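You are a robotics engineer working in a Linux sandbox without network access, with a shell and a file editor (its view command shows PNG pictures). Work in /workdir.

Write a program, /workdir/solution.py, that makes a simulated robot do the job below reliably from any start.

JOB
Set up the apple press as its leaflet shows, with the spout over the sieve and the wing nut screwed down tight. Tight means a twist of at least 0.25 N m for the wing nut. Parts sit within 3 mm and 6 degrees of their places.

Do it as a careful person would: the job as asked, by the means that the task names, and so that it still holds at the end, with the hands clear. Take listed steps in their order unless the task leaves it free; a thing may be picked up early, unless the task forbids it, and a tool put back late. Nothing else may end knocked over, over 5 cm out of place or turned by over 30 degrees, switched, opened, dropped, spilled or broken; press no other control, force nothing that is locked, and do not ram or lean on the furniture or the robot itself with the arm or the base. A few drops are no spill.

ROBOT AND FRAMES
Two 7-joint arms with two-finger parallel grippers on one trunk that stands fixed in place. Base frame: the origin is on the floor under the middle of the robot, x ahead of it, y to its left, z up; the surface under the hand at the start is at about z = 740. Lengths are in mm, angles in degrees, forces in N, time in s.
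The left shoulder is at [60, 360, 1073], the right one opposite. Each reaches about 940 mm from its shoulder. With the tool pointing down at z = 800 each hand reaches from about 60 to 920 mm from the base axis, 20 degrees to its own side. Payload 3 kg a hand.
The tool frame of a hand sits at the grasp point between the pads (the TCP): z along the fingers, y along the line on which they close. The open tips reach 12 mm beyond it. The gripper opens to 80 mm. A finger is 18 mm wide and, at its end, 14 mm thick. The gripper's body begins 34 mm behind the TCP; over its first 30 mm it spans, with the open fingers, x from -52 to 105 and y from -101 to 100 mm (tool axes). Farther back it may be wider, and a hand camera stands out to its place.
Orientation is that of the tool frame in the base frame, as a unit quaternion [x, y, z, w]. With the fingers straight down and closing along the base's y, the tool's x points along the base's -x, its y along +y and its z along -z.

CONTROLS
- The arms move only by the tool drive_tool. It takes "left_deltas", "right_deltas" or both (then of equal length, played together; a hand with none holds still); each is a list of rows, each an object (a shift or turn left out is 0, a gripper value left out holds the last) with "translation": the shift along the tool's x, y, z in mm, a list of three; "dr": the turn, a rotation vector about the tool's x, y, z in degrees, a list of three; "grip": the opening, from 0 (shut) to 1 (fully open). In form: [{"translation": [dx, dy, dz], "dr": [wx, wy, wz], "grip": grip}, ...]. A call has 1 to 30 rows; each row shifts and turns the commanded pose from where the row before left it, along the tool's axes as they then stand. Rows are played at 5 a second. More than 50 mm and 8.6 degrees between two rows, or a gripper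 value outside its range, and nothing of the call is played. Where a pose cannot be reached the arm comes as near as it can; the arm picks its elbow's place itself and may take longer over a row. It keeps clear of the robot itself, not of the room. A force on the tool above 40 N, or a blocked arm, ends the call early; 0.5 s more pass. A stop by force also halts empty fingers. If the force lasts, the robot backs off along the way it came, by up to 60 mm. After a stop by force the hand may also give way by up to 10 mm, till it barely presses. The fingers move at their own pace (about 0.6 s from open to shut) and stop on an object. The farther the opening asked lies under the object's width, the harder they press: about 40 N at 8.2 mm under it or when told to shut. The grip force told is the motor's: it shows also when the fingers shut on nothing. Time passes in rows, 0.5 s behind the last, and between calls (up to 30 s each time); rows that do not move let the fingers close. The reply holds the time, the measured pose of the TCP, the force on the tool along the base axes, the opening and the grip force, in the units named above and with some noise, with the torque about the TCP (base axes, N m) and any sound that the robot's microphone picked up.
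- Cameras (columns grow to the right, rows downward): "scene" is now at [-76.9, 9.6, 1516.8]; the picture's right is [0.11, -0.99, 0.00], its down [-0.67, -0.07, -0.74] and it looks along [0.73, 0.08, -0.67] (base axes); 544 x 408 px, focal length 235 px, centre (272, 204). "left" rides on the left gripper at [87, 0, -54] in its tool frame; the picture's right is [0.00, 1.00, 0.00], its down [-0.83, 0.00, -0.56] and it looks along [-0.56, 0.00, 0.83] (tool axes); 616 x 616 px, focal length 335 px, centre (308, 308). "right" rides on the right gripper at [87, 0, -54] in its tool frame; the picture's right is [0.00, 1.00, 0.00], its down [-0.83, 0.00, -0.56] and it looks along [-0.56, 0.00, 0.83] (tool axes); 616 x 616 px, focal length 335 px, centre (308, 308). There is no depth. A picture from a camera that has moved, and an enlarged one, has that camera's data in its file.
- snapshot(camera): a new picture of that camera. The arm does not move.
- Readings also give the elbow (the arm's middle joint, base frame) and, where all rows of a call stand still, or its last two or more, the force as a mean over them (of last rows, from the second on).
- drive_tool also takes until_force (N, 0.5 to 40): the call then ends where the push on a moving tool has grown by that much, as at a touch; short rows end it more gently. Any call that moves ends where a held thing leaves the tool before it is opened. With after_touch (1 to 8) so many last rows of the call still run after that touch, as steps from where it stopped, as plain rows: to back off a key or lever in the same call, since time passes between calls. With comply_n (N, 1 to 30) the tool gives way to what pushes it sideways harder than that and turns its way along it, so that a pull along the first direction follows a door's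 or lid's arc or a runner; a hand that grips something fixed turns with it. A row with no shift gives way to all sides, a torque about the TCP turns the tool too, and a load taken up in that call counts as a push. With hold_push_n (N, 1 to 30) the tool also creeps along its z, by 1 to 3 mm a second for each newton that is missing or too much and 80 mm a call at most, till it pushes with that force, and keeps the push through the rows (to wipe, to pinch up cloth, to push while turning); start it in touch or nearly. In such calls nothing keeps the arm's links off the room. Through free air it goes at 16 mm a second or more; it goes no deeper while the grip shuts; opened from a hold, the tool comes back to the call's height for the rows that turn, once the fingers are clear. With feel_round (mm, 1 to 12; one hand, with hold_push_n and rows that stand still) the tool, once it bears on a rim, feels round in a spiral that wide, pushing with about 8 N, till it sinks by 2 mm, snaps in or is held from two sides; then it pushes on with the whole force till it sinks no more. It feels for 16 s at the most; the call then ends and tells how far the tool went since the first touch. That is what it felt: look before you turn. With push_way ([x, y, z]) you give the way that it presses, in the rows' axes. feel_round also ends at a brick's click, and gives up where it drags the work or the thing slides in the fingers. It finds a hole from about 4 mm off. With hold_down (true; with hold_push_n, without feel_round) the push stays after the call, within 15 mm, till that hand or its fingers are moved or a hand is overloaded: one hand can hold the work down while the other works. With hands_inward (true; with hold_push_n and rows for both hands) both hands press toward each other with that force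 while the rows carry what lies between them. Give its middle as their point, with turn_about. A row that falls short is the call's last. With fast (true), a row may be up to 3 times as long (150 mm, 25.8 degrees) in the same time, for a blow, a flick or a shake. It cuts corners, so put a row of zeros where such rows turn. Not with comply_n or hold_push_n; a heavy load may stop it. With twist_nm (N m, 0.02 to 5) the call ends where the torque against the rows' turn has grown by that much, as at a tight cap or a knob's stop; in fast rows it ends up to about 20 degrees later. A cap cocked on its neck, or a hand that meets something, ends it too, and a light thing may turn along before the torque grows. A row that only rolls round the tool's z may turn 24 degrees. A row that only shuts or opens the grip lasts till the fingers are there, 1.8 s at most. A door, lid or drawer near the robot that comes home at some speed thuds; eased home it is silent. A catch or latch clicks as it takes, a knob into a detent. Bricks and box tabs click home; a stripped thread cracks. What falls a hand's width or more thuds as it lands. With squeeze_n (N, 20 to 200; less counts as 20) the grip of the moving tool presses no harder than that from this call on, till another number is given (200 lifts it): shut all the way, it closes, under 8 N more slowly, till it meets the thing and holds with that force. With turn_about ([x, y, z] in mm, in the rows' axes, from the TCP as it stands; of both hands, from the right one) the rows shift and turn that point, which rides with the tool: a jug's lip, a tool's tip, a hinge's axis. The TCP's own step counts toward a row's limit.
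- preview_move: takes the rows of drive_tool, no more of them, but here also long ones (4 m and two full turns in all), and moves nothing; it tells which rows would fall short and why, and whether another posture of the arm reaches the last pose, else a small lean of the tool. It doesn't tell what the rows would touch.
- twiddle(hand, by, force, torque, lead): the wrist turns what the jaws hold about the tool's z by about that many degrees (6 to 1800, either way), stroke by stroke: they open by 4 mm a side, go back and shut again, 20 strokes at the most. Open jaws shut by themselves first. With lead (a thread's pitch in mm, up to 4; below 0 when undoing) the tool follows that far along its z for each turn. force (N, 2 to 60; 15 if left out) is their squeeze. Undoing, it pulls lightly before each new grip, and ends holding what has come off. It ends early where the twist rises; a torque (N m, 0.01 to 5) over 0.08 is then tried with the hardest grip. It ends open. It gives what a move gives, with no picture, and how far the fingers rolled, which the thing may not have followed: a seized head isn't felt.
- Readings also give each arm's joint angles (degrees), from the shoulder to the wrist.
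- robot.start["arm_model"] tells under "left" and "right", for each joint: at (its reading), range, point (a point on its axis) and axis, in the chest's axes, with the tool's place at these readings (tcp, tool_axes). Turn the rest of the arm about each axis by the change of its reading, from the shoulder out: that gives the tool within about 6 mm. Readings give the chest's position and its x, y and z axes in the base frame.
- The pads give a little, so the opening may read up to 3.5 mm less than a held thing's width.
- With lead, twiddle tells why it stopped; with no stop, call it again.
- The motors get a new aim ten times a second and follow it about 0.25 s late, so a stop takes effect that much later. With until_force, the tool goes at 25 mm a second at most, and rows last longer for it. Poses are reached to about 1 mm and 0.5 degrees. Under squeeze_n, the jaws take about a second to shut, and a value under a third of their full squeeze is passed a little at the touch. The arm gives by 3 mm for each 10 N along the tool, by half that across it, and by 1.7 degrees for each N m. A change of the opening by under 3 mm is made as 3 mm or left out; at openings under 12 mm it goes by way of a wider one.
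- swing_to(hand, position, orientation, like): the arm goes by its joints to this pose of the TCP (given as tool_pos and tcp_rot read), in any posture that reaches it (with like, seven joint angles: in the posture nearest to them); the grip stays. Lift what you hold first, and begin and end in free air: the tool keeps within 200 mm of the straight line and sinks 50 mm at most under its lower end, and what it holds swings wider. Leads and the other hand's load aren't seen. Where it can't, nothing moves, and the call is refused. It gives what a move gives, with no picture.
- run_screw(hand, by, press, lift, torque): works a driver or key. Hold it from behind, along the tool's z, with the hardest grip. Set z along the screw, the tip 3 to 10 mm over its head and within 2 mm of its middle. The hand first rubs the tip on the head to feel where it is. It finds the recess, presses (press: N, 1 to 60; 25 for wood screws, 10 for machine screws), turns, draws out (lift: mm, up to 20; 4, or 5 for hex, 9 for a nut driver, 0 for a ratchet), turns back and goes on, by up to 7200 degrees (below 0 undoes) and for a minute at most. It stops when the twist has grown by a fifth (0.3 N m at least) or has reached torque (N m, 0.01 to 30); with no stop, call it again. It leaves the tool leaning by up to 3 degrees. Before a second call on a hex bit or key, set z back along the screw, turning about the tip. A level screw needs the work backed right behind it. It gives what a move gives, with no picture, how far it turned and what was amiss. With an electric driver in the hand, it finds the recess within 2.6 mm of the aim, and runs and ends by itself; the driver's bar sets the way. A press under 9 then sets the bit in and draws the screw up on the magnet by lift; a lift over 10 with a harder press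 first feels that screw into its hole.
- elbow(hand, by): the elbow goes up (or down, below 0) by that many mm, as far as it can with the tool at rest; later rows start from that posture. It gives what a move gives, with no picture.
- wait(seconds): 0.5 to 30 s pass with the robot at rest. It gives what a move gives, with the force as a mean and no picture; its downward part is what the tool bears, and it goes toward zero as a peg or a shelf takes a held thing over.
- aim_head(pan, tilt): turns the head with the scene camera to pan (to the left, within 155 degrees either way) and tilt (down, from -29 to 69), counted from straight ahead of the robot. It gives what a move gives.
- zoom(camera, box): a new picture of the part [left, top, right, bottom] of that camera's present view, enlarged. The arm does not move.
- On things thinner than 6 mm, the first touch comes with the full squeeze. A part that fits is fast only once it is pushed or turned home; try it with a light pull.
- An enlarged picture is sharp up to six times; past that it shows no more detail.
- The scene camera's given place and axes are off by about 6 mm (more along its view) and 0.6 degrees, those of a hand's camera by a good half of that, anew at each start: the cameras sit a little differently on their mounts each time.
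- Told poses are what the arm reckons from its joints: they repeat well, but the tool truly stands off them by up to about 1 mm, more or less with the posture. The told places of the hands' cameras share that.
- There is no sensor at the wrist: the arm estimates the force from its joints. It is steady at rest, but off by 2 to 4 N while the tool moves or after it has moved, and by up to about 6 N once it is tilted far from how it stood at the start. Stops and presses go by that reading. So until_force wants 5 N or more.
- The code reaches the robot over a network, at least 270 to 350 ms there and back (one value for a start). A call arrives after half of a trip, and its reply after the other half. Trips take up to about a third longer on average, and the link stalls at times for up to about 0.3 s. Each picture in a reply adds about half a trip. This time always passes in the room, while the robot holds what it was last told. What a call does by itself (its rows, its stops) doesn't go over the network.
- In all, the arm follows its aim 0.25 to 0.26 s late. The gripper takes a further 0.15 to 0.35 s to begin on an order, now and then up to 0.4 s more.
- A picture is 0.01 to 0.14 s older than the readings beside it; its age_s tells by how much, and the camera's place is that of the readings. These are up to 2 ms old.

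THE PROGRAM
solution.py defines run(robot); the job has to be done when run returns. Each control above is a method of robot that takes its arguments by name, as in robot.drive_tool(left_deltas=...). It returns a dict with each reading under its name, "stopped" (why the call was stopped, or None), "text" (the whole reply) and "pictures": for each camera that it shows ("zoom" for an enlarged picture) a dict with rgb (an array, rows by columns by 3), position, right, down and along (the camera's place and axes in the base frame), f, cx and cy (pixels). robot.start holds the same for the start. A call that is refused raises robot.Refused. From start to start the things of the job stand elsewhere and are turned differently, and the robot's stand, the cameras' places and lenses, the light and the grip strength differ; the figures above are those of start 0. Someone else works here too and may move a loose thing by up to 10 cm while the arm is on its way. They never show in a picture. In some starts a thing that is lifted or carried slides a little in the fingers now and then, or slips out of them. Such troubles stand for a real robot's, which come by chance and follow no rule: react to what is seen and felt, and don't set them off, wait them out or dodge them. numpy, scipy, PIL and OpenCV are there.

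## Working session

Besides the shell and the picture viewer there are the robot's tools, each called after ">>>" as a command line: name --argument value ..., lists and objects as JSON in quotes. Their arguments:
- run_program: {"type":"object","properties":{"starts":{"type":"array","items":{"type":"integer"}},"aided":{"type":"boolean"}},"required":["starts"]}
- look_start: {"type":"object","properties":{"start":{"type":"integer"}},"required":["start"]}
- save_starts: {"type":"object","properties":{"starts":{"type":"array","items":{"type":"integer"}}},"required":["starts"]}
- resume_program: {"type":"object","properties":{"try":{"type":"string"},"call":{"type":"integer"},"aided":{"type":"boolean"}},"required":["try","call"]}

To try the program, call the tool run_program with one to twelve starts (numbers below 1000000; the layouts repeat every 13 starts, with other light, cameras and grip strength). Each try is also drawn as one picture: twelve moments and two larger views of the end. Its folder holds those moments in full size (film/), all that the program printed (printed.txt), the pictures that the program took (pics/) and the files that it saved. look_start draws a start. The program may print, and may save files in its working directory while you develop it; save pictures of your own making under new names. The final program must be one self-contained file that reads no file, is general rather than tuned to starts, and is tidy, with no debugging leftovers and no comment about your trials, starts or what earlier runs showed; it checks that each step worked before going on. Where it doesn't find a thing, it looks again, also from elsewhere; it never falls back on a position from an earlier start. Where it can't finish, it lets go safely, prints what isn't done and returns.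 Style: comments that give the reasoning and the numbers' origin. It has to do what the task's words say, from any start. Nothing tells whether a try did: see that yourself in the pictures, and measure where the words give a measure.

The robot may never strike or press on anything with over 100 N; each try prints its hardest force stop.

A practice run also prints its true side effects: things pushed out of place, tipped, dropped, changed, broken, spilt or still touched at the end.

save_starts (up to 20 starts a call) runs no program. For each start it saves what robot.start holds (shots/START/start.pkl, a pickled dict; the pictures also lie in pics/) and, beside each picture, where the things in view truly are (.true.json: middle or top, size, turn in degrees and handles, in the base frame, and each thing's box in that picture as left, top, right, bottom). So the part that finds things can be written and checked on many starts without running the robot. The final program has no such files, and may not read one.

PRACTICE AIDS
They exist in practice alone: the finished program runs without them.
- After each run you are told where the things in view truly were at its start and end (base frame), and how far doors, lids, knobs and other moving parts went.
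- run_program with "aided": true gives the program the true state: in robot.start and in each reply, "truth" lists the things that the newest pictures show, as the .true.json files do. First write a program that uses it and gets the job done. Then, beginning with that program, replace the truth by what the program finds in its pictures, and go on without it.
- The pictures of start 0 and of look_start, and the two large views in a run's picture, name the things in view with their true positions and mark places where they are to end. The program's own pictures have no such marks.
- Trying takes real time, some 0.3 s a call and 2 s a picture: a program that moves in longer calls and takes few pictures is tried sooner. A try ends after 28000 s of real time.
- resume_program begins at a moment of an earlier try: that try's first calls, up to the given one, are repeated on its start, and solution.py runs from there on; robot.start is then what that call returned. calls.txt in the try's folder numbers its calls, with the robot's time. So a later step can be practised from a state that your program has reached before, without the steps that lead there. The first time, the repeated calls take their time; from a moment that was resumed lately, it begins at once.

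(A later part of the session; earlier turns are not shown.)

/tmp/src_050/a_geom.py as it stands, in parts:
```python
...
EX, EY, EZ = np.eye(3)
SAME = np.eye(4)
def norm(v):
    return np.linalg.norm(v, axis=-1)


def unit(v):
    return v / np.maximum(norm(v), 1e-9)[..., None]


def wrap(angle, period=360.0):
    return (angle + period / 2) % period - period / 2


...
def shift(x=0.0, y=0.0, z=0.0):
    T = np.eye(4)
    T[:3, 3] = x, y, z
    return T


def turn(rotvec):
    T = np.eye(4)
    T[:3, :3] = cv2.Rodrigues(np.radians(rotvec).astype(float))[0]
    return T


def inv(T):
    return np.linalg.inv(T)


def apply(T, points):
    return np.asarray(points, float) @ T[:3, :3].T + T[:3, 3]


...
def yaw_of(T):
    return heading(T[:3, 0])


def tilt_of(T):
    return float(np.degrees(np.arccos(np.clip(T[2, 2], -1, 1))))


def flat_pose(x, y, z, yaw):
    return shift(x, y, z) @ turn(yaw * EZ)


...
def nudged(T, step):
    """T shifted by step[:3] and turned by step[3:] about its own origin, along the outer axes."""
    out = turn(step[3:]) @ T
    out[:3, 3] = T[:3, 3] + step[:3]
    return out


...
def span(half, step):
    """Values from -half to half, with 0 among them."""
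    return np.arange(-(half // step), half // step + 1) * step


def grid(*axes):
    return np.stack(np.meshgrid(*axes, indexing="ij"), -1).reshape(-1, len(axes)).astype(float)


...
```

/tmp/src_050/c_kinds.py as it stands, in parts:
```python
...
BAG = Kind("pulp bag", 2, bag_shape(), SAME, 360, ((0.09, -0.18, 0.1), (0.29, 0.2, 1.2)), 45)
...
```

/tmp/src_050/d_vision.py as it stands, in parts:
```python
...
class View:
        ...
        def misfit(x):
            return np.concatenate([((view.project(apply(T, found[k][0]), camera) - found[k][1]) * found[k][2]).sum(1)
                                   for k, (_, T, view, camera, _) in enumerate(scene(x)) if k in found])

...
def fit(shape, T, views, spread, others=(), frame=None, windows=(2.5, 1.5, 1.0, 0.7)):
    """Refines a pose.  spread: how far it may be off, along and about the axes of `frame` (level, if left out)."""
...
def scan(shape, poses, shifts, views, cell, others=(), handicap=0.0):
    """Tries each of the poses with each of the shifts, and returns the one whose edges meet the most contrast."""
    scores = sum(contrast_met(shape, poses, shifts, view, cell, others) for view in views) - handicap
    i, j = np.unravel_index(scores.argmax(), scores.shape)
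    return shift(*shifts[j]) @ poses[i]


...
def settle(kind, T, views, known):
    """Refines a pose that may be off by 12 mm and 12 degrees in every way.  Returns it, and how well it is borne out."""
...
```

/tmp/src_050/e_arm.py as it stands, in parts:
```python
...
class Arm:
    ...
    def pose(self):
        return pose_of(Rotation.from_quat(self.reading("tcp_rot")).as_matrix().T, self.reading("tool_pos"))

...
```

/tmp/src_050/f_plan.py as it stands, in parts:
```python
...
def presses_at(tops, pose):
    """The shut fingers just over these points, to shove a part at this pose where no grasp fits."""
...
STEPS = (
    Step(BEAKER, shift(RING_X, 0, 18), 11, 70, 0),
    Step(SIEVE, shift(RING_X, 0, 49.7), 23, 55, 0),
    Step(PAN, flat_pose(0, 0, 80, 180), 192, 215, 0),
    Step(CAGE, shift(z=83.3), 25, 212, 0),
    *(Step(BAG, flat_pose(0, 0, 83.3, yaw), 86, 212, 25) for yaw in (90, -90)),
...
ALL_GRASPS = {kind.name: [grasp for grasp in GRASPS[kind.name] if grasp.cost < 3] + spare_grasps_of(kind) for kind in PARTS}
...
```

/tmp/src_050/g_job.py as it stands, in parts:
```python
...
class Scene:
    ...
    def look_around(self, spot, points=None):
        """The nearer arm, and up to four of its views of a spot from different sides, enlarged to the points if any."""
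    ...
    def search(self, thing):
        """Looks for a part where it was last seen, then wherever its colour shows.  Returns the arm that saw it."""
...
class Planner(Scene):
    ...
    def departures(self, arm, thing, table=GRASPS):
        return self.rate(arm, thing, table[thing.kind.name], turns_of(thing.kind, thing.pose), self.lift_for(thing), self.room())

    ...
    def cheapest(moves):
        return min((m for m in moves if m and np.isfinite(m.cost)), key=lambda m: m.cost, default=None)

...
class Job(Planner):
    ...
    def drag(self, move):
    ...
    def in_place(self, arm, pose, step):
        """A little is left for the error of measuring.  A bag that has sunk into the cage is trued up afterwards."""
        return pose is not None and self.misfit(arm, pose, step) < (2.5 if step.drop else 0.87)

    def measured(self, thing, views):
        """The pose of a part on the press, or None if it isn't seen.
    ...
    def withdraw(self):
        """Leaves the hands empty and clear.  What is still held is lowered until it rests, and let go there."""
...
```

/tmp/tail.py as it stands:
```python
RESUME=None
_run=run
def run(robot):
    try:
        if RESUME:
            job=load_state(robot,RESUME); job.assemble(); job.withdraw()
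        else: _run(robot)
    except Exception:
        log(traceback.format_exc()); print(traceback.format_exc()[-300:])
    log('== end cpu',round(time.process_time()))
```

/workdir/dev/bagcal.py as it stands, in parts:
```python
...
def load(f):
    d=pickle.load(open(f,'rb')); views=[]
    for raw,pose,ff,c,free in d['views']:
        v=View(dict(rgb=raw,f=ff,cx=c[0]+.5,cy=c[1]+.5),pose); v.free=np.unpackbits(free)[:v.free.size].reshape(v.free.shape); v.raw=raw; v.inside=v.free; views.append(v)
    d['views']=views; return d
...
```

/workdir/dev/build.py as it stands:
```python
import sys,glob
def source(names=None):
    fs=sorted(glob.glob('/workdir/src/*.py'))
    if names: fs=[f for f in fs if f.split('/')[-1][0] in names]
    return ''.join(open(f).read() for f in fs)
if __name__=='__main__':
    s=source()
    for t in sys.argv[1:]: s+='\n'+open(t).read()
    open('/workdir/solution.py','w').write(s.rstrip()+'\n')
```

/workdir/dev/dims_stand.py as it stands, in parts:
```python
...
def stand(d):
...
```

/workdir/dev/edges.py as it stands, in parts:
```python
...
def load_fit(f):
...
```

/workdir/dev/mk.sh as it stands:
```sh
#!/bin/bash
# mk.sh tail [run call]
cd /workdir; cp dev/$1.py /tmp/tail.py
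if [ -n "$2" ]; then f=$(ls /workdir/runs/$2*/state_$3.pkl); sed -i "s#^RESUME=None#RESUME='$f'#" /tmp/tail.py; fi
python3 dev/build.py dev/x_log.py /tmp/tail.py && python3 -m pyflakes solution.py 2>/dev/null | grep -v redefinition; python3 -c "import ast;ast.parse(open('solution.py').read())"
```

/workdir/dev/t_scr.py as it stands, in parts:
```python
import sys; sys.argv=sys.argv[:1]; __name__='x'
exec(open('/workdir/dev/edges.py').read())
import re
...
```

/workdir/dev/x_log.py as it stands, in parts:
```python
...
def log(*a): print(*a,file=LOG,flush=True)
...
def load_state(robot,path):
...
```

```bash
cd /workdir; python3 dev/lg.py 050_start62 286 322 2 | cut -c1-200; ls runs/050_start62/fits | grep -E "^03(0|1|2)" | tr '\n' ' '; cat dev/mont.py; python3 - <<'EOF'
import pickle,glob
for f in sorted(glob.glob('/workdir/runs/050_start62/fits/*_truth.pkl')):
    n=int(f.split('/')[-1][:4])
    if 262<=n<=335:
        print(n,[(t['centre'],t['yaw'],t.get('tilt')) for t in pickle.load(open(f,'rb')) if 'bag' in t['name'] or 'cage' in t['name']])
EOF
```

```text
# 050_start62
 286 t=755 l n=4 p=[662.5,39.4,901.3] F=[1.8,-1.0,-0.6] o=8.6
 err [ 0.4 0.6 -0. 0. -0.1 0.1]
 287 t=757 l n=2 p=[662.7,38.4,901.4] F=[2.6,-1.6,0.4] o=21.6
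 288 t=766 l n=6 u p=[662.1,39.0,1110.2] F=[2.0,-1.8,-2.1] o=21.6
 err [-0.6 0.6 0.3 -0. 0. 0. ]
288 == true_up
 289 t=769 l n=8 p=[613.2,148.5,1123.3] F=[2.4,-1.4,0.0] o=21.6
 err [ 0.3 0.1 -0.8 0.2 -0. -0.3]
 290 t=770 wait r n=0 {'seconds': 0.5} p=[429.6,-489.9,1109.9] F=[1.8,2.0,-1.4] o=21.6
 292 t=774 l n=12 p=[525.0,100.1,1124.8] F=[1.7,0.0,-0.7] o=21.6
 err [ 0.5 -0.6 0.7 -0.3 -0.1 0.2]
 293 t=776 wait r n=0 {'seconds': 0.5} p=[429.6,-489.9,1110.0] F=[1.6,1.8,-1.5] o=21.6
 295 t=780 l n=12 p=[530.3,1.0,1124.2] F=[1.1,-1.5,0.3] o=21.6
 err [-0. 0.6 0.1 -0.2 0.2 0.1]
 296 t=781 wait r n=0 {'seconds': 0.5} p=[429.6,-489.8,1110.0] F=[1.6,1.8,-0.5] o=21.6
 298 t=789 l n=30 p=[565.4,68.7,1136.2] F=[2.9,-1.8,-1.6] o=21.6
 299 t=790 l n=5 p=[569.8,75.0,1136.8] F=[2.2,-0.5,0.0] o=21.6
 err [-0.2 -0.4 -0.3 0. -0.4 0. ]
 300 t=793 elbow l n=0 {'hand': 'left','by': 72.30653461808788} p=[569.5,74.8,1137.0] F=[0.2,-3.0,1.4] o=21.6
 301 t=794 wait r n=0 {'seconds': 0.5} p=[429.6,-489.9,1109.9] F=[0.9,0.8,-1.2] o=21.6
 303 t=802 l n=30 p=[430.2,490.8,1112.3] F=[1.9,-2.3,-1.1] o=21.6
 err [ 0.2 0.8 2.3 0.1 0.2 -0.1]
 304 t=807 swing l n=0 {'hand': 'left','position': [430.2,490.8,1112.3],'orientation': [0.001,1.0,0.001,-0.002],'like': [-20.709846528565983,-29.046543503281125,1.1655127876171427,141.39327897546818,0
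304 == take pulp bag left g7 cost=2.8 from [617.56 223.75 740.01] yaw -177 to [606.29 54.95 848.48] yaw -86 cpu=77
 305 t=814 l n=14 p=[649.6,200.1,904.5] F=[1.1,-1.5,-0.6] o=57.6
 err [ 1.6 0.5 1.8 -0.5 -0.1 -0. ]
 306 fit bag share=0.97 d=[ 0.19 -0.09 0.01 -0. 0. 0.07] at=[618.5 223.67 740.02] yaw=-176.9 tilt=0.0
 307 t=819 l n=3 u p=[648.0,200.1,817.0] F=[1.0,-0.1,-1.1] o=57.6
 err [-1. 0.5 0.3 -0. 0. -0.1]
 308 t=820 l n=1 u p=[649.2,199.0,813.4] F=[2.0,-2.2,-1.1] o=57.6
 err [ 0.2 -0.6 0.7 0. -0.1 0.5]
 309 t=822 l n=1 p=[649.5,199.1,812.7] F=[1.3,0.0,0.4] o=45.1
 310 fit bag share=0.50 d=[ 0.37 -0.56 0.14 0.39 -0.07 -1.08] at=[618.27 223.06 740.28] yaw=-176.1 tilt=0.5
 310 fit bag share=0.55 d=[-2.59 -0.71 0.04 0.49 -1.78 -0.4 ] at=[619.4 222.98 732.96] yaw=-176.5 tilt=1.7
 311 t=825 l n=1 {'until_force': 14.0} p=[649.5,199.4,842.9] F=[3.4,-1.0,-4.0] o=45.1
 err [ 0. 0.3 0.2 -0. 0.1 -0.1]
311 == put [606.29 54.95 823.48] -85.9
 312 t=831 l n=25 p=[635.0,85.8,1108.5] F=[1.3,-1.1,-3.9] o=44.4
 err [ 0.4 -0.9 0.3 0.2 0.3 -0.1]
 313 fit bag share=0.42 d=[-0.05 0.05 -0.07 -0.02 0.01 0.02] at=[ 611.32 54.51 1035.89] yaw=-86.1 tilt=0.3
 313 fit bag share=0.69 d=[ 3.36 0.88 0.8 -0.27 2.85 0.15] at=[ 609.97 63.15 1031.82] yaw=-86.3 tilt=6.4
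 314 t=838 l n=5 u p=[630.6,85.6,982.9] F=[3.6,-1.3,-0.8] o=44.4
 err [ 0.3 -0.2 -0.7 0.1 -0.4 0.2]
 315 fit bag share=0.75 d=[-0.58 0.04 -0.34 -0.01 -0.37 0.01] at=[606.65 55.42 908.47] yaw=-85.9 tilt=0.4
 315 fit bag share=0.78 d=[2.03 0.18 0.14 0.01 1.22 0. ] at=[606.37 57.3 908.77] yaw=-85.8 tilt=1.8
 316 t=840 l n=2 p=[630.1,86.5,984.0] F=[2.3,-1.3,-2.0] o=44.4
 err [-0.3 0.8 0.3 0.1 0.3 -0.3]
 317 t=842 l n=2 u p=[630.8,86.2,955.3] F=[2.5,-2.2,-2.7] o=44.4 STOP2 the force on the tool 
 318 t=845 l n=1 u p=[630.1,84.7,923.8] F=[1.7,-1.8,-0.7] o=44.4
 err [-0.3 -1. 1.1 0. -0.4 0.3]
 319 t=846 l n=2 p=[630.2,84.7,923.9] F=[1.3,-1.7,0.6] o=58.3
 320 t=856 l n=6 u p=[630.6,84.4,1110.2] F=[1.6,-2.6,-0.1] o=58.3
 err [ 0.4 -0.3 -0.7 0. 0.1 -0.1]
 321 fit bag share=0.86 d=[ 0.48 -0. 0. 0. 0. -0.27] at=[606.77 53.87 823.48] yaw=-94.5 tilt=0.0
 321 fit bag share=0.81 d=[-0.18 -0.76 0.01 0.33 0.5 3.14] at=[606.11 54.19 823.5 ] yaw=-82.7 tilt=0.6
 321 fit bag share=0.87 d=[-0.31 0.2 0.03 0.17 0.25 -0. ] at=[606.47 54.07 823.51] yaw=-94.5 tilt=0.3
 verdict pulp bag True [ 5. -0. -0.1] -8.7 0.3
321 == take half-moon board right g39 cost=0.6 from [ 802.07 -352.44 740. ] yaw 101 to [606.38 54.93 895.18] yaw 94 cpu=79
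 322 t=862 l n=17 p=[428.2,489.5,1109.0] F=[1.7,-1.3,1.1] o=58.3
 err [-1.8 -0.5 -1. 0.1 -0.2 0.2]
0302_truth.pkl 0306_bag.jpg 0306_bag.pkl 0306_truth.pkl 0310_bag.jpg 0310_bag.pkl 0310_bagb.jpg 0310_bagb.pkl 0310_truth.pkl 0313_bag.jpg 0313_bag.pkl 0313_bagb.jpg 0313_bagb.pkl 0313_truth.pkl 0315_bag.jpg 0315_bag.pkl 0315_bagb.jpg 0315_bagb.pkl 0315_truth.pkl 0321_bag.jpg 0321_bag.pkl 0321_bagb.jpg 0321_bagb.pkl 0321_truth.pkl 0324_board.jpg 0324_board.pkl 0324_truth.pkl 0328_board.jpg 0328_board.pkl 0328_truth.pkl import sys
from PIL import Image, ImageDraw
def mont(files,out,cols=3,size=None,rot=0):
    ims=[Image.open(f).convert('RGB').rotate(rot) for f in files]
    if size: ims=[i.resize((size,int(size*i.height/i.width)),Image.LANCZOS) for i in ims]
    w=max(i.width for i in ims);h=max(i.height for i in ims)
    W=Image.new('RGB',(w*min(cols,len(ims)),h*((len(ims)+cols-1)//cols)))
    for k,i in enumerate(ims):
        ImageDraw.Draw(i).text((3,3),files[k].split('/')[-1],fill=(255,255,0))
        W.paste(i,(w*(k%cols),h*(k//cols)))
    W.save(out)
if __name__=='__main__':
    cols,size,rot=map(int,sys.argv[1:4])
    mont(sys.argv[4:],'/tmp/m.png',cols,size or None,rot)
265 [([607.0, 54.0, 863.0], 40.0, 0), ([619.0, 197.0, 776.0], -177.0, 0), ([579.0, 50.0, 859.0], 94.0, 0)]
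268 [([607.0, 54.0, 863.0], 40.0, 0), ([619.0, 197.0, 776.0], -177.0, 0), ([579.0, 50.0, 859.0], 94.0, 0)]
271 [([607.0, 54.0, 863.0], 40.0, 0), ([619.0, 197.0, 776.0], -177.0, 0), ([579.0, 50.0, 859.0], 94.0, 0)]
274 [([607.0, 54.0, 863.0], 40.0, 0), ([619.0, 197.0, 776.0], -177.0, 0), ([579.0, 50.0, 859.0], 94.0, 0)]
278 [([607.0, 54.0, 863.0], 40.0, 0), ([619.0, 197.0, 776.0], -177.0, 0), ([579.0, 50.0, 859.0], 94.0, 0)]
280 [([607.0, 54.0, 863.0], 40.0, 0), ([619.0, 197.0, 776.0], -177.0, 0), ([579.0, 50.0, 859.0], 94.0, 0)]
284 [([607.0, 52.0, 863.0], 42.0, 0), ([619.0, 197.0, 776.0], -177.0, 0), ([579.0, 50.0, 859.0], 94.0, 0)]
291 [([607.0, 55.0, 863.0], 42.0, 0), ([619.0, 197.0, 776.0], -177.0, 0), ([579.0, 53.0, 859.0], 96.0, 0)]
294 [([607.0, 55.0, 863.0], 42.0, 0), ([619.0, 197.0, 776.0], -177.0, 0), ([579.0, 53.0, 859.0], 96.0, 0)]
297 [([607.0, 55.0, 863.0], 42.0, 0), ([619.0, 197.0, 776.0], -177.0, 0), ([579.0, 53.0, 859.0], 96.0, 0)]
302 [([607.0, 55.0, 863.0], 42.0, 0), ([619.0, 197.0, 776.0], -177.0, 0), ([579.0, 53.0, 859.0], 96.0, 0)]
306 [([607.0, 55.0, 863.0], 42.0, 0), ([619.0, 197.0, 776.0], -177.0, 0), ([579.0, 53.0, 859.0], 96.0, 0)]
310 [([607.0, 55.0, 863.0], 42.0, 0), ([616.0, 195.0, 777.0], 176.0, 2), ([579.0, 53.0, 859.0], 96.0, 0)]
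313 [([607.0, 55.0, 863.0], 42.0, 0), ([638.0, 57.0, 1069.0], -96.0, 10), ([579.0, 53.0, 859.0], 96.0, 0)]
315 [([607.0, 55.0, 863.0], 42.0, 0), ([634.0, 54.0, 947.0], -96.0, 6), ([579.0, 53.0, 859.0], 96.0, 0)]
321 [([607.0, 53.0, 863.0], 41.0, 0), ([634.0, 52.0, 859.0], -94.0, 0), ([578.0, 52.0, 859.0], 89.0, 0)]
324 [([607.0, 53.0, 863.0], 41.0, 0), ([634.0, 52.0, 859.0], -94.0, 0), ([578.0, 52.0, 859.0], 89.0, 0)]
328 [([607.0, 53.0, 863.0], 41.0, 0), ([634.0, 52.0, 859.0], -94.0, 0), ([578.0, 52.0, 859.0], 89.0, 0)]
332 [([607.0, 53.0, 863.0], 41.0, 0), ([634.0, 52.0, 859.0], -94.0, 0), ([578.0, 52.0, 859.0], 89.0, 0)]
334 [([607.0, 53.0, 863.0], 41.0, 0), ([634.0, 52.0, 859.0], -94.0, 0), ([578.0, 52.0, 859.0], 89.0, 0)]
```

```bash
cd /workdir/runs/050_start62/fits; python3 /workdir/dev/mont.py 3 500 0 0306_bag.jpg 0310_bag.jpg 0313_bagb.jpg 0315_bagb.jpg 0321_bagb.jpg 0254_bag.jpg
```

```text
(no output)
```

View /tmp/m.png

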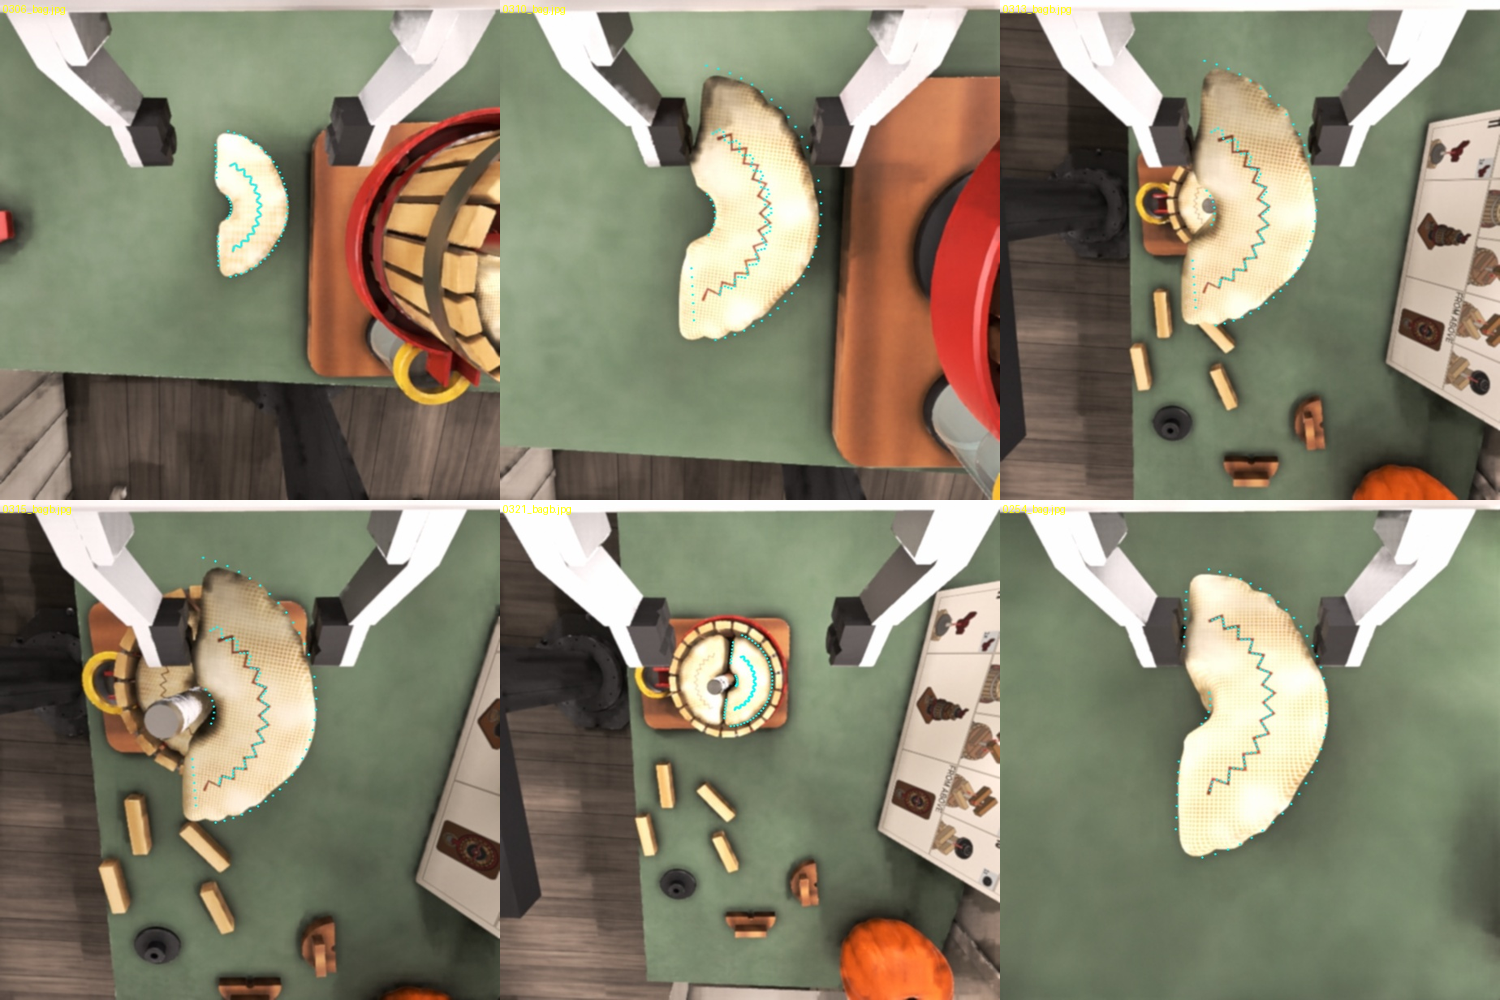

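```bash
cd /workdir/dev; cat > t_bagstat.py <<'EOF'
from common import *
import re
rows=[]
for run in sorted(glob.glob('/workdir/runs/0[345]*')):
    try: L=open(run+'/log.txt').read().split('\n')
    except: continue
    n=0; cur=None
    def truth(n):
        try: return [t for t in pickle.load(open(f'{run}/fits/{n:04d}_truth.pkl','rb')) if 'bag' in t['name']]
        except: return []
    for l in L:
        m=re.match(r' *(\d+) ',l)
        if m: n=int(m[1])
        if l.startswith('== take') or l.startswith('== recover'):
            cur=None
            m=re.match(r'== take pulp bag (\w+) g(\d+) cost=(\S+)',l)
            if m: cur=dict(run=run[14:],g=int(m[2]),f=[]); rows.append(cur)
        if cur is not None and l.startswith('     fit bag'):
            at=np.array(re.search(r'at=\[(.*?)\]',l)[1].split(),float); yaw=float(re.search(r'yaw=(\S+)',l)[1]); sh=float(re.search(r'share=(\S+)',l)[1])
            T=truth(n)
            if T:
                t=min(T,key=lambda t:norm(np.array(t['centre'])-apply(flat_pose(*at,yaw),(0,27,36))))
                if cur['f'] and cur['f'][-1][0]==n: cur['f'].pop()
                cur['f'].append((n,sh,round(wrap(yaw-t['yaw'])),t.get('tilt')))
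        if cur is not None and 'verdict pulp' in l and 'v' not in cur: cur['v']=l.split('bag')[1]
for r in rows:
    g=ALL_GRASPS[BAG.name][r['g']]
    odd=any(abs(f[2])>1 or f[1]<.8 or (f[3] or 0)>2 for f in r['f']) or 'v' in r and abs(float(r['v'].split()[-2]))>2
    r['key']=(round(g.pose[0,3]),round(float(np.degrees(np.arcsin(g.pose[2,0])))))
    if odd: print(r['run'],r['g'],r['key'],r['f'][:6],r.get('v'))
print(Counter(r['key'] for r in rows if r['run']>'040'))
EOF
OMP_NUM_THREADS=1 python3 t_bagstat.py | cut -c1-220
```

```text
034_start26 4 (-28, 15) [(137, 0.94, 0, 0), (141, 0.97, 0, 0), (145, 0.97, 0, 0), (147, 0.77, 3, 1), (152, 0.82, 0, 0)]  True [ 1.6 -0.2  0.1] -2.7 0.1
034_start28 76 (-28, -60) [(161, 0.93, 180, 0), (165, 0.91, 180, 0), (168, 0.93, -180, 110), (172, 0.61, -141, 90)] None
034_start28 71 (-28, 75) [(183, 0.82, 179, 90)] None
034_start28 221 (22, 60) [(208, 0.86, 179, 90), (212, 0.76, -180, 90), (216, 0.8, 180, 129), (220, 0.26, -155, 90)] None
034_start28 71 (-28, 75) [(231, 0.85, 0, 90)] None
034_start28 7 (-29, 45) [(257, 0.5, 166, 0)] None
034_start28 8 (-29, -40) [(332, 0.9, 0, 0), (336, 0.82, 0, 0), (339, 0.85, 0, 1), (341, 0.85, 0, 1), (346, 0.95, 0, 0)]  True [5.1 2.7 0.3] -2.7 0.6
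034_start28 71 (-28, 75) [(349, 0.85, 0, 90)] None
034_start28 68 (-28, -60) [(374, 0.59, -2, 90)] None
034_start28 71 (-28, 75) [(400, 0.87, 0, 90)] None
034_start30 20 (-24, 25) [(121, 0.94, 0, 0), (125, 0.97, 0, 0), (129, 0.97, 0, 0), (131, 0.97, 0, 0), (136, 0.61, 0, 0)]  True [-0.5  2.5 -0. ] -0.1 0.6
034_start30 56 (28, 15) [(138, 0.93, 0, 0), (142, 0.97, 0, 0), (146, 0.95, 0, 0), (148, 0.95, 0, 1), (153, 0.62, 0, 0)]  True [-0.4 -0.5  0.7] 0.1 0.6
034_start32 221 (22, 60) [(214, 0.86, 0, 90), (218, 0.85, 0, 90)] None
034_start32 270 (23, -45) [(239, 0.59, 4, 90)] None
034_start32 220 (22, -60) [(264, 0.85, 0, 90), (268, 0.82, 0, 90), (271, 0.82, 0, 51), (275, 0.31, -17, 90)] None
034_start32 271 (23, 45) [(290, 0.89, -180, 90)] None
034_start32 71 (-28, 75) [(315, 0.82, -179, 90), (319, 0.88, 180, 90)] None
034_start32 71 (-28, 75) [(340, 0.85, -179, 90)] None
034_start32 71 (-28, 75) [(370, 0.85, 180, 90), (374, 0.85, 180, 90)] None
034_start32 71 (-28, 75) [(395, 0.85, 179, 90), (399, 0.85, -180, 90)] None
034_start35 20 (-24, 25) [(145, 0.94, 0, 0), (149, 0.97, 0, 0), (153, 0.97, 0, 0), (155, 0.97, 0, 0), (160, 0.75, -1, 0)]  True [-1.2  5.5  0.4] -0.4 0.2
036_start28 20 (-24, 25) [(163, 0.96, 0, 0), (167, 0.95, 0, 0), (171, 0.81, 2, 4), (173, 0.8, 2, 1), (178, 0.75, 0, 0)]  True [ 1.1 -0.2 -0.2] -2.2 0.8
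036_start30 20 (-24, 25) [(118, 0.97, 0, 0), (122, 0.97, 0, 0), (126, 0.96, 0, 0), (128, 0.96, 0, 0), (133, 0.55, 0, 0)]  True [-0.9  0.5 -0.2] 0.2 0.5
036_start30 56 (28, 15) [(148, 0.97, 0, 0), (152, 0.96, 0, 0), (156, 0.95, 0, 0), (158, 0.97, -1, 0), (163, 0.71, -1, 0)]  True [-0.5  0.1 -0.2] -0.0 0.2
036_start35 20 (-24, 25) [(169, 0.96, 0, 0), (173, 0.96, 0, 0), (177, 0.97, 0, 0), (179, 0.97, 0, 0), (184, 0.86, 0, 0)]  True [-2.2 -0.2  0.2] 2.6 0.4
036_start35 42 (24, 25) [(223, 0.97, 0, 0), (227, 0.95, 0, 0), (231, 0.96, 0, 0), (233, 0.95, 0, 1), (238, 0.77, 0, 0)]  True [0.9 0.3 0.1] 0.1 0.1
037_start36 402 (-2, 0) [(428, 0.94, 0, 90), (432, 0.81, 0, 90), (435, 0.87, 1, 90), (439, 0.33, -12, 90)] NoneTraceback (most recent call last):
  File "/workdir/dev/t_bagstat.py", line 27, in <module>
    g=ALL_GRASPS[BAG.name][r['g']]
      ~~~~~~~~~~~~~~~~~~~~^^^^^^^^
IndexError: list index out of range
```

```bash
cd /workdir/dev; sed -i "s/^for r in rows:/rows=[r for r in rows if 'v' in r and r['run']>'037']\nfor r in rows:/" t_bagstat.py; OMP_NUM_THREADS=1 python3 t_bagstat.py | cut -c1-220; grep -h "verdict pulp" ../runs/0[345]*/log.txt | wc -l
```

```text
037_start40 20 (-24, 25) [(272, 0.97, 0, 0), (276, 0.97, 0, 0), (280, 0.83, 2, 3), (282, 0.83, 2, 2), (287, 0.92, 0, 0)]  True [ 2.1 -0.4  0.5] -2.8 0.1
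040_start36 56 (28, 15) [(444, 0.85, 0, 0), (448, 0.97, 0, 0), (452, 0.96, 0, 0), (454, 0.95, 0, 0), (459, 0.84, 0, 0)]  True [-1.9 -1.   0.1] 3.4 0.1
050_start60 42 (24, 25) [(219, 0.97, 0, 0), (223, 0.97, 0, 0), (227, 0.66, -3, 4), (229, 0.78, -3, 2), (234, 0.87, 0, 0)]  True [ 0.8 -0.6 -0.3] 1.6 0.5
050_start62 7 (-29, 45) [(306, 0.97, 0, 0), (310, 0.55, 8, 2), (313, 0.69, 10, 10), (315, 0.78, 10, 6), (321, 0.87, 0, 0)]  True [ 5.  -0.  -0.1] -8.7 0.3
050_start64 4 (-28, 15) [(156, 0.97, 0, 0), (160, 0.97, 0, 0), (163, 0.75, 3, 1), (165, 0.79, 3, 1), (170, 0.97, 0, 0)]  True [ 1.8 -1.6  0.3] -2.8 0.2
Counter({(-24, 25): 12, (24, 25): 7, (-29, -40): 5, (-28, 15): 4, (28, 15): 3, (-29, 45): 2, (-28, 25): 1})
121
```

```bash
cd /workdir/dev; cat > t_twist.py <<'EOF'
import sys; sys.argv=sys.argv[:1]; __name__='x'
exec(open('/workdir/dev/edges.py').read())
import re
def tr(f,X):
    T=[t for t in pickle.load(open(f.rsplit('_',1)[0]+'_truth.pkl','rb')) if 'bag' in t['name']]; m=apply(X,(0,27,36))
    t=min(T,key=lambda t:norm(np.array(t['centre'])-m)); return f"{(m-t['centre']).round(1)} y{wrap(yaw_of(X)-t['yaw']):.1f} t{tilt_of(X):.1f}/{t['tilt']}"
def new(shape,tool,grip,view,others):
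    angles,slides=grid(span(21,3),span(10.5,1.5)),grid(span(12,1.5),[0],span(12,1.5))
    poses=[nudged(tool,np.r_[0,0,0,a*tool[:3,1]+b*EZ])@grip for a,b in angles]
    slid=scan(shape,poses,slides@tool[:3,:3].T,[view],1.0,others,0.002*norm(angles)[:,None]+0.004*norm(slides))
    return fit(shape,slid,[view],SP,others,tool)
for f in sorted(glob.glob('/workdir/runs/0[345]*/fits/*_bag.pkl')):
    d=pickle.load(open(f,'rb'))
    if d['frame'] is None or f[14:17]<'037' or tilt_of(d['T'])>12 or d['share']>0.93: continue
    d,v,o=load_fit(f); tool=d['frame']; out=[]
    t=time.process_time()
    for SP in ((1,.3,1,1,2,1),(1,.7,1,.5,2,2)):
        X,s=new(BAG.shape,tool,inv(tool)@d['T'],v,o); out.append(f"| {s:.2f} {tr(f,X)}")
    print(f[14:25],f[-12:-8],f"{d['share']:.2f}",tr(f,d['X']),*out,f'{(time.process_time()-t)/2:.1f}s',flush=True)
EOF
OMP_NUM_THREADS=1 python3 t_twist.py | sed 's/  */ /g' | cut -c1-200
```

```text
037_start36 0334 0.91 [ 0.2 -0.2 0.8] y0.7 t0.8/0 | 0.92 [ 0.3 -1.5 -1.5] y0.4 t2.7/0 | 0.92 [ 0.4 -1.4 -1.5] y0.5 t2.7/0 0.5s
037_start36 0337 0.92 [0.9 0.4 0.8] y0.0 t0.3/1 | 0.92 [ 1.1 -1.4 -0.2] y-0.2 t0.7/1 | 0.92 [ 1.1 -1.4 -0.2] y-0.3 t0.7/1 0.5s
037_start36 0339 0.92 [ 0.3 -0.1 0.5] y0.1 t0.2/1 | 0.92 [ 0.5 -1.8 -0.6] y-0.2 t0.6/1 | 0.92 [ 0.5 -1.8 -0.6] y-0.3 t0.6/1 0.5s
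037_start37 0208 0.62 [ 0.5 -1.9 0.5] y0.1 t0.1/0 | 0.97 [0.5 0.1 0.7] y0.2 t0.2/0 | 0.97 [0.5 0.1 0.7] y0.2 t0.2/0 0.6s
037_start37 0252 0.92 [ 2.1 -1.1 -1.1] y0.1 t0.3/0 | 0.92 [ 1.3 -0.3 -1.8] y1.5 t3.2/0 | 0.92 [ 1.3 -0.4 -1.9] y1.3 t3.2/0 0.4s
037_start37 0256 0.91 [-0.1 -2.5 -0.3] y0.1 t0.2/0 | 0.92 [-0.1 -3.4 0.5] y-0.2 t0.8/0 | 0.92 [-0.2 -3.4 0.5] y-0.3 t0.9/0 0.5s
037_start37 0258 0.89 [ 0.8 -1.5 -0.1] y0.0 t0.3/0 | 0.92 [ 0.7 -2.3 0.7] y-0.2 t0.5/0 | 0.92 [ 0.7 -2.4 0.7] y-0.3 t0.5/0 0.5s
037_start38 0392 0.92 [ 0.4 -0.4 0.2] y-0.2 t0.4/0 | 0.93 [-1.1 -3.4 -0.4] y-2.1 t3.3/0 | 0.93 [-1.3 -3.6 -0.3] y-2.5 t3.3/0 0.5s
037_start38 0395 0.92 [ 0.9 -0.8 -0.1] y0.3 t0.5/1 | 0.92 [ 1. -1.2 -0.1] y0.3 t0.4/1 | 0.92 [ 0.9 -1.2 -0.1] y0.1 t0.4/1 0.5s
037_start38 0397 0.92 [ 0.8 -1. 0.6] y-0.2 t0.3/0 | 0.92 [ 0.7 -2.2 0. ] y-0.4 t1.3/0 | 0.92 [ 0.7 -2.2 0. ] y-0.4 t1.3/0 0.6s
037_start40 0280 0.56 [ 0.1 -0.1 1.1] y2.0 t0.3/3 | 0.97 [ 0.8 -0.3 0.6] y-0.3 t2.9/3 | 0.97 [ 0.5 -0.3 0.6] y-0.4 t3.0/3 0.8s
037_start40 0282 0.83 [ 0.3 -1.4 -0.8] y1.5 t0.5/2 | 0.96 [ 0.5 -0.6 0. ] y-0.3 t1.3/2 | 0.96 [ 0.4 -0.6 0.1] y-0.4 t1.3/2 0.8s
039_start36 0849 0.92 [ 0.8 -0.6 0.1] y0.0 t0.8/0 | 0.47 [ 1.2 -2.3 9.6] y1.7 t1.9/0 | 0.48 [ 0.9 -2.3 9.6] y1.5 t2.1/0 0.5s
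040_start36 0448 0.78 [-0.7 -0.4 -2.4] y-0.1 t0.3/0 | 0.19 [-3.1 -0.4 4.7] y1.6 t6.1/0 | 0.21 [-3.1 -0.4 4.7] y2.0 t6.0/0 0.6s
046_start39 0250 0.92 [ 0.3 -1.3 0. ] y0.3 t0.0/0 | 0.92 [-0. -1.6 -1. ] y-0.5 t0.8/0 | 0.92 [ 0.1 -1.6 -1.1] y-0.3 t1.0/0 0.4s
046_start39 0254 0.92 [ 0.5 -1.2 -0.1] y0.4 t0.4/0 | 0.92 [ 1.2 -3.3 -0.5] y1.9 t0.1/0 | 0.92 [ 1.3 -3.3 -0.5] y2.1 t0.1/0 0.5s
046_start39 0256 0.92 [-0.5 -1.3 0.4] y0.4 t0.3/0 | 0.92 [ 0.2 -3.2 -0.1] y1.9 t0.7/0 | 0.92 [ 0.3 -3.2 -0.1] y2.1 t0.8/0 0.6s
046_start51 0135 0.50 [0.6 1.2 1.9] y-3.1 t0.3/6 | 0.97 [ 0.3 -0.7 0.3] y-0.7 t6.1/6 | 0.95 [ 1.2 -0.8 0.3] y-0.4 t6.5/6 0.7s
046_start51 0138 0.78 [ 1.5 -0.7 0.5] y-2.5 t7.5/6 | 0.96 [ 0.8 -0.4 0.8] y-0.6 t6.6/6 | 0.95 [1.3 0.2 0.9] y-0.0 t6.8/6 0.6s
046_start51 0186 0.92 [1.9 0.1 0.1] y0.4 t0.2/0 | 0.92 [ 3.4 -0. -0.1] y1.7 t0.9/0 | 0.92 [ 3.5 0. -0. ] y1.8 t0.8/0 0.4s
046_start51 0190 0.92 [ 0.9 -1.8 0.8] y-0.3 t0.3/1 | 0.92 [ 1.9 -3.3 0.7] y1.2 t0.5/1 | 0.92 [ 1.9 -3.2 0.7] y1.3 t0.5/1 0.5s
046_start51 0192 0.92 [ 1.5 -1.5 0.6] y-0.3 t0.1/0 | 0.92 [ 2.5 -2.9 0.4] y1.3 t0.9/0 | 0.92 [ 2.5 -2.9 0.4] y1.3 t0.9/0 0.6s
046_start58 0162 0.92 [1.3 0.8 0.3] y-0.0 t0.1/0 | 0.89 [ 0.4 0.3 -1.9] y-1.2 t2.8/0 | 0.89 [ 0.3 0.3 -2. ] y-1.3 t2.8/0 0.4s
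046_start58 0166 0.92 [ 0.8 -0.7 0.5] y0.4 t0.5/1 | 0.93 [ 1.6 -3.2 -1.1] y2.0 t2.5/1 | 0.93 [ 1.7 -3.2 -1.1] y2.1 t2.5/1 0.5s
046_start58 0168 0.92 [ 0.8 -0.7 0.3] y-0.1 t0.1/0 | 0.92 [ 1.6 -2.4 -0.1] y1.3 t0.6/0 | 0.92 [ 1.7 -2.4 -0.2] y1.4 t0.6/0 0.5s
050_start60 0227 0.49 [0.2 0.1 1.6] y-3.5 t0.2/4 | 0.96 [-0.5 0.4 0.5] y-0.5 t3.4/4 | 0.95 [0.1 0.3 0.6] y-0.4 t3.6/4 0.7s
050_start60 0229 0.67 [ 0.9 -2.2 -2.7] y-3.3 t0.2/2 | 0.96 [ 0.3 -0.1 0. ] y-0.5 t2.0/2 | 0.96 [ 0.7 -0.2 0.1] y-0.4 t1.9/2 0.7s
050_start62 0310 0.50 [ 4.1 0.8 -0.9] y7.9 t0.5/2 | 0.66 [ 3.2 1. -3.4] y8.8 t4.0/2 | 0.69 [ 3.1 1.4 -3.4] y9.1 t4.2/2 0.6s
050_start62 0313 0.42 [ 0.4 -0.8 2.8] y9.9 t0.3/10 | 0.74 [-0.8 3.9 -0.8] y9.1 t5.9/10 | 0.81 [-2.4 4.3 -0.1] y10.7 t6.9/10 0.7s
050_start62 0315 0.75 [-0.5 3.1 -2.4] y10.1 t0.4/6 | 0.76 [-0.9 4.1 -2.2] y10.5 t1.7/6 | 0.82 [-2. 4.6 -1.6] y11.6 t2.7/6 0.7s
050_start63 0151 0.88 [ 0.7 -0.2 0.2] y0.3 t0.1/0 | 0.88 [ 1.1 -0.4 0.1] y0.5 t0.2/0 | 0.88 [ 1.1 -0.3 0.1] y0.3 t0.1/0 0.6s
050_start63 0154 0.88 [-0.6 -1.1 -0.2] y0.0 t0.3/1 | 0.88 [-1.1 -1.3 -0.3] y0.0 t0.5/1 | 0.88 [-1.1 -1.3 -0.3] y0.1 t0.4/1 0.6s
050_start64 0163 0.49 [-0.6 -1.2 0.2] y3.2 t0.2/1 | 0.97 [0. 0. 0.5] y0.5 t0.7/1 | 0.96 [-0.6 -0.2 0.4] y-0.1 t0.8/1 0.8s
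050_start64 0165 0.77 [ 0. -0.4 0.3] y3.3 t0.2/1 | 0.87 [0.3 0.1 0.6] y1.5 t0.8/1 | 0.97 [-0.5 -0.3 0.4] y0.4 t0.3/1 0.8s
050_start65 0173 0.92 [ 0.3 -2. 0. ] y0.2 t0.1/0 | 0.92 [ 0.2 -2.1 -0.2] y0.3 t0.4/0 | 0.92 [ 0.3 -2.2 -0.3] y0.1 t0.3/0 0.4s
050_start65 0177 0.92 [-0.2 -1.6 0. ] y0.2 t0.4/0 | 0.93 [ 0.6 -4.1 -1.1] y2.0 t2.6/0 | 0.93 [ 0.6 -4. -1.2] y2.1 t2.6/0 0.5s
050_start65 0179 0.92 [-0.5 -2. 0.4] y0.3 t0.1/0 | 0.93 [ 0.7 -5. -1. ] y2.9 t3.3/0 | 0.93 [ 0.8 -5.1 -0.9] y3.0 t3.3/0 0.5s
050_start67 0153 0.92 [0.1 0.3 0.1] y0.4 t0.2/0 | 0.92 [ 0.3 -0.5 -0.7] y0.6 t0.3/0 | 0.92 [ 0.3 -0.5 -0.7] y0.6 t0.2/0 0.4s
050_start67 0157 0.92 [0.5 0.1 0.1] y0.4 t0.4/0 | 0.92 [ 0.6 -2. -0.4] y0.9 t0.1/0 | 0.92 [ 0.7 -2. -0.5] y1.0 t0.4/0 0.5s
050_start67 0159 0.92 [0.2 0.1 0. ] y0.4 t0.1/1 | 0.92 [ 0.4 -1.8 -0.5] y1.0 t0.5/1 | 0.93 [ 0.5 -1.8 -0.5] y1.1 t0.7/1 0.5s
050_start68 0249 0.80 [2.5 0.1 0.6] y0.8 t0.5/0 | 0.94 [ 2.9 -0.2 -1.6] y0.8 t2.4/0 | 0.94 [ 2.9 -0.2 -1.6] y0.8 t2.4/0 0.4s
050_start68 0252 0.86 [-2.1 0.5 0.2] y0.4 t0.5/0 | 0.94 [-3.9 1. -1.1] y-1.2 t3.1/0 | 0.94 [-3.9 1. -1. ] y-1.6 t3.1/0 0.5s
```

```bash
cd /workdir/dev; python3 - <<'EOF'
s=open('t_twist.py').read()
i=s.index('def new'); 
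s=s[:i]+'''def new(shape,tool,grip,view,others):
    T=tool@grip
    for cell,turned,twisted,slide in STAGES:
        angles=grid(span(twisted,2*cell),span(turned,2*cell),span(twisted,2*cell)); slides=grid(span(slide,1.5*cell),span(3*cell/2,1.5*cell),span(slide,1.5*cell))
        poses=[tool@turn(a)@inv(tool)@T for a in angles]
        T=scan(shape,poses,slides@tool[:3,:3].T,[view],cell,others,0.002*norm(angles)[:,None]+0.004*norm(slides))
    return fit(shape,T,[view],SP,others,tool)
SP=(1,.7,1,1,2,1)
for f in sorted(glob.glob('/workdir/runs/0[345]*/fits/*_bag.pkl')):
    d=pickle.load(open(f,'rb'))
    if d['frame'] is None or f[14:17]<'037' or tilt_of(d['T'])>12 or d['share']>0.87: continue
    d,v,o=load_fit(f); tool=d['frame']; out=[]
    t=time.process_time()
    for STAGES in ([(2,20,8,12),(1,4,4,3)],[(2,20,8,12),(1,4,4,4.5),(.6,2.4,2.4,2.7)]):
        X,s=new(BAG.shape,tool,inv(tool)@d['T'],v,o); out.append(f"| {s:.2f} {tr(f,X)}")
    X,s=settle(BAG,d['T'],[v],[]); out.append(f"| {s:.2f} {tr(f,X)}")
    print(f[14:25],f[-12:-8],f"{d['share']:.2f}",*out,f'{(time.process_time()-t)/2:.1f}s',flush=True)
'''
open('t_twist.py','w').write(s)
EOF
OMP_NUM_THREADS=1 python3 t_twist.py | sed 's/  */ /g' | cut -c1-200
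```

```text
037_start37 0208 0.62 | 0.97 [0.5 0.1 0.7] y0.2 t0.2/0 | 0.97 [0.6 0.1 0.8] y0.2 t0.1/0 | 0.94 [0.6 0.3 0. ] y0.2 t0.0/0 1.0s
037_start40 0280 0.56 | 0.97 [ 0.5 -0.2 0.6] y-0.4 t2.9/3 | 0.96 [-0.3 -0.3 0.7] y-0.4 t3.5/3 | 0.96 [ 0.5 -0.3 0.7] y-0.4 t3.0/3 1.3s
037_start40 0282 0.83 | 0.97 [ 1.4 -0.4 0.1] y-0.3 t2.5/2 | 0.97 [ 1.1 -0.3 0.2] y-0.4 t2.2/2 | 0.96 [-0.2 -0.6 0.2] y-0.4 t1.4/2 1.3s
040_start36 0448 0.78 | 0.20 [ 1. 3.6 -6.7] y6.2 t6.4/0 | 0.21 [ 0.2 4.3 -10.3] y5.3 t8.0/0 | 0.00 [ 3.1 -4.2 -22. ] y-16.8 t16.8/0 1.0s
046_start51 0135 0.50 | 0.95 [ 1.7 -0.9 0.3] y-0.4 t6.8/6 | 0.97 [-0.7 -0.2 0.6] y-0.4 t5.7/6 | 0.97 [-0.4 -0.2 0.6] y-0.3 t5.6/6 1.3s
046_start51 0138 0.78 | 0.97 [ 0.7 -0.6 0.9] y0.0 t6.6/6 | 0.96 [ 0.5 -0.5 1. ] y0.0 t6.4/6 | 0.95 [1.3 0.3 0.9] y0.0 t6.8/6 1.0s
050_start60 0227 0.49 | 0.96 [-0.8 0.3 0.5] y-0.4 t3.5/4 | 0.95 [-0.5 0.3 0.6] y-0.3 t3.5/4 | 0.92 [-2.3 0.6 0.6] y-0.5 t4.2/4 1.3s
050_start60 0229 0.67 | 0.95 [ 0.7 -0.1 0.2] y-0.4 t2.1/2 | 0.95 [ 2.4 -0.4 0.3] y-0.3 t3.7/2 | 0.95 [ 1.3 -0.2 0.3] y-0.3 t2.3/2 1.3s
050_start62 0310 0.50 | 0.95 [-0.2 -0.6 0.2] y-0.5 t4.2/2 | 0.94 [-0.3 -1.4 0.3] y-0.5 t5.6/2 | 0.96 [ 0.2 1.2 -1. ] y-2.4 t0.0/2 1.1s
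050_start62 0313 0.42 | 0.95 [ 1.6 -0.4 0.3] y-0.2 t8.6/10 | 0.97 [0.3 0.1 0.5] y-0.3 t8.8/10 | 0.96 [0.6 0.4 0.8] y-0.3 t9.3/10 1.2s
050_start62 0315 0.75 | 0.85 [ 1.6 -2.5 -2.7] y-0.2 t4.6/6 | 0.94 [ 2.6 -0.9 -1. ] y0.2 t6.6/6 | 0.94 [ 2.7 0.1 -0.3] y0.4 t7.5/6 1.3s
050_start64 0163 0.49 | 0.97 [-0.8 -0.5 0.3] y-0.2 t1.3/1 | 0.97 [-0.8 -0.4 0.3] y-0.2 t1.2/1 | 0.97 [-0.2 -0.1 0.5] y-0.1 t0.7/1 1.4s
050_start64 0165 0.77 | 0.97 [0.5 0.2 0.7] y0.4 t1.6/1 | 0.97 [0.5 0.2 0.7] y0.4 t1.6/1 | 0.97 [-1.5 -1.1 0. ] y0.1 t2.0/1 1.4s
050_start68 0249 0.80 | 0.94 [ 2.5 0. -2.5] y0.6 t3.6/0 | 0.94 [ 2.5 0. -2.5] y0.6 t3.6/0 | 0.94 [ 3.3 -0.2 0. ] y-1.6 t0.0/0 0.7s
050_start68 0252 0.86 | 0.94 [-3.3 0.7 -0.7] y-0.9 t2.5/0 | 0.94 [-3.4 0.8 -0.9] y-1.0 t3.8/0 | 0.94 [-3.2 0.7 -0.7] y-0.5 t3.1/0 0.9s
```

```bash
cd /workdir; cat > dev/x_t.py <<'EOF'
RESUME=None
def run(robot):
    try:
        job=load_state(robot,RESUME); job.move=None
        for rep in range(4):
            bags=job.built[-2:]
            arm,views=job.look_around(job.built[-3].middle,job.built[-3].points)
            mis=[]
            for b,step in zip(bags,STEPS[4:6]):
                b.pose=job.measured(b,views); job.in_place(arm,b.pose,step); mis.append(job.misfit(arm,b.pose,step))
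            log([(t['centre'],t['yaw'],t.get('tilt')) for t in TRUTH[0] if 'bag' in t['name'] or 'cage' in t['name'] or 'pan' in t['name']])
            if max(mis)<0.5: break
            k=int(np.argmax(mis)); bag,step=bags[k],STEPS[4+k]
            P=presses_at([(0,30,72)],SAME)
            ms=[m for a in job.arms for m in job.departures(a,bag,{BAG.name:P})]
            log('options',sum(np.isfinite(m.cost) for m in ms))
            move=job.cheapest(m._replace(cost=m.cost+m.grasp.cost) for m in ms)
            miss=(apply(arm.stand@step.place,BAG.shape.middle)-bag.middle)*(1,1,0)
            log('miss',miss,move.cost,move.grasp.pose[:3,2])
            job.drag(move._replace(goal=shift(*miss+unit(miss))@move.source))
        job.withdraw()
    except Exception:
        log(traceback.format_exc()); print(traceback.format_exc()[-300:])
    log('== end cpu',round(time.process_time()))
EOF
bash dev/mk.sh x_t 050_start62 321
```

```text
(no output)
```

>>> resume_program --try "050_start62" --call 321 --aided true

```text
start 62: the program ran to its end; ended at 1002 s after 56 calls; force stops 0; side effects: none; picture: runs/051_start62/film.png
truly, at the start (base frame, mm): press stand middle [577.0, 53.0, 873.0], turned -86.0 degrees; juice beaker middle [505.0, 498.0, 765.0], turned 88.0 degrees; juice sieve middle [542.0, 291.0, 753.0], turned -93.0 degrees; drip pan middle [785.0, 258.0, 751.0], turned -94.0 degrees; slatted cage middle [791.0, -158.0, 780.0], turned 42.0 degrees; apple pulp bag middle [619.0, 197.0, 776.0], turned -177.0 degrees; half-moon board middle [671.0, -472.0, 756.0], turned -176.0 degrees; apple pulp bag middle [754.0, 433.0, 776.0], turned 110.0 degrees; half-moon board middle [775.0, -357.0, 756.0], turned 101.0 degrees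; pressing block middle [493.0, -146.0, 750.0], turned -85.0 degrees; pressing block middle [454.0, -254.0, 750.0], turned -81.0 degrees; pressing block middle [587.0, -174.0, 750.0], turned 134.0 degrees; pressing block middle [609.0, -285.0, 750.0], turned 115.0 degrees; pressure plate middle [511.0, -379.0, 750.0], turned 161.0 degrees; wing nut middle [583.0, 457.0, 755.0], turned 90.0 degrees; press leaflet middle [1007.0, -11.0, 873.0], turned -91.0 degrees
truly, at the end (base frame, mm): press stand middle [577.0, 53.0, 873.0], turned -86.0 degrees; juice beaker middle [504.0, 48.0, 783.0], turned -43.0 degrees; juice sieve middle [503.0, 49.0, 803.0], turned -68.0 degrees; drip pan middle [595.0, 54.0, 831.0], turned -87.0 degrees; slatted cage middle [607.0, 53.0, 863.0], turned 41.0 degrees; apple pulp bag middle [634.0, 52.0, 859.0], turned -94.0 degrees; half-moon board middle [671.0, -472.0, 756.0], turned -176.0 degrees; apple pulp bag middle [579.0, 53.0, 859.0], turned 89.0 degrees; half-moon board middle [775.0, -357.0, 756.0], turned 101.0 degrees; pressing block middle [493.0, -146.0, 750.0], turned -85.0 degrees; pressing block middle [454.0, -254.0, 750.0], turned -81.0 degrees; pressing block middle [587.0, -174.0, 750.0], turned 134.0 degrees; pressing block middle [609.0, -285.0, 750.0], turned 115.0 degrees; pressure plate middle [511.0, -379.0, 750.0], turned 161.0 degrees; wing nut middle [583.0, 457.0, 755.0], turned 90.0 degrees
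Traceback (most recent call last):
  File "solution.py", line 2370, in run
    log('miss',miss,move.cost,move.grasp.pose[:3,2])
                    ^^^^^^^^^
AttributeError: 'NoneType' object has no attribute 'cost'
```

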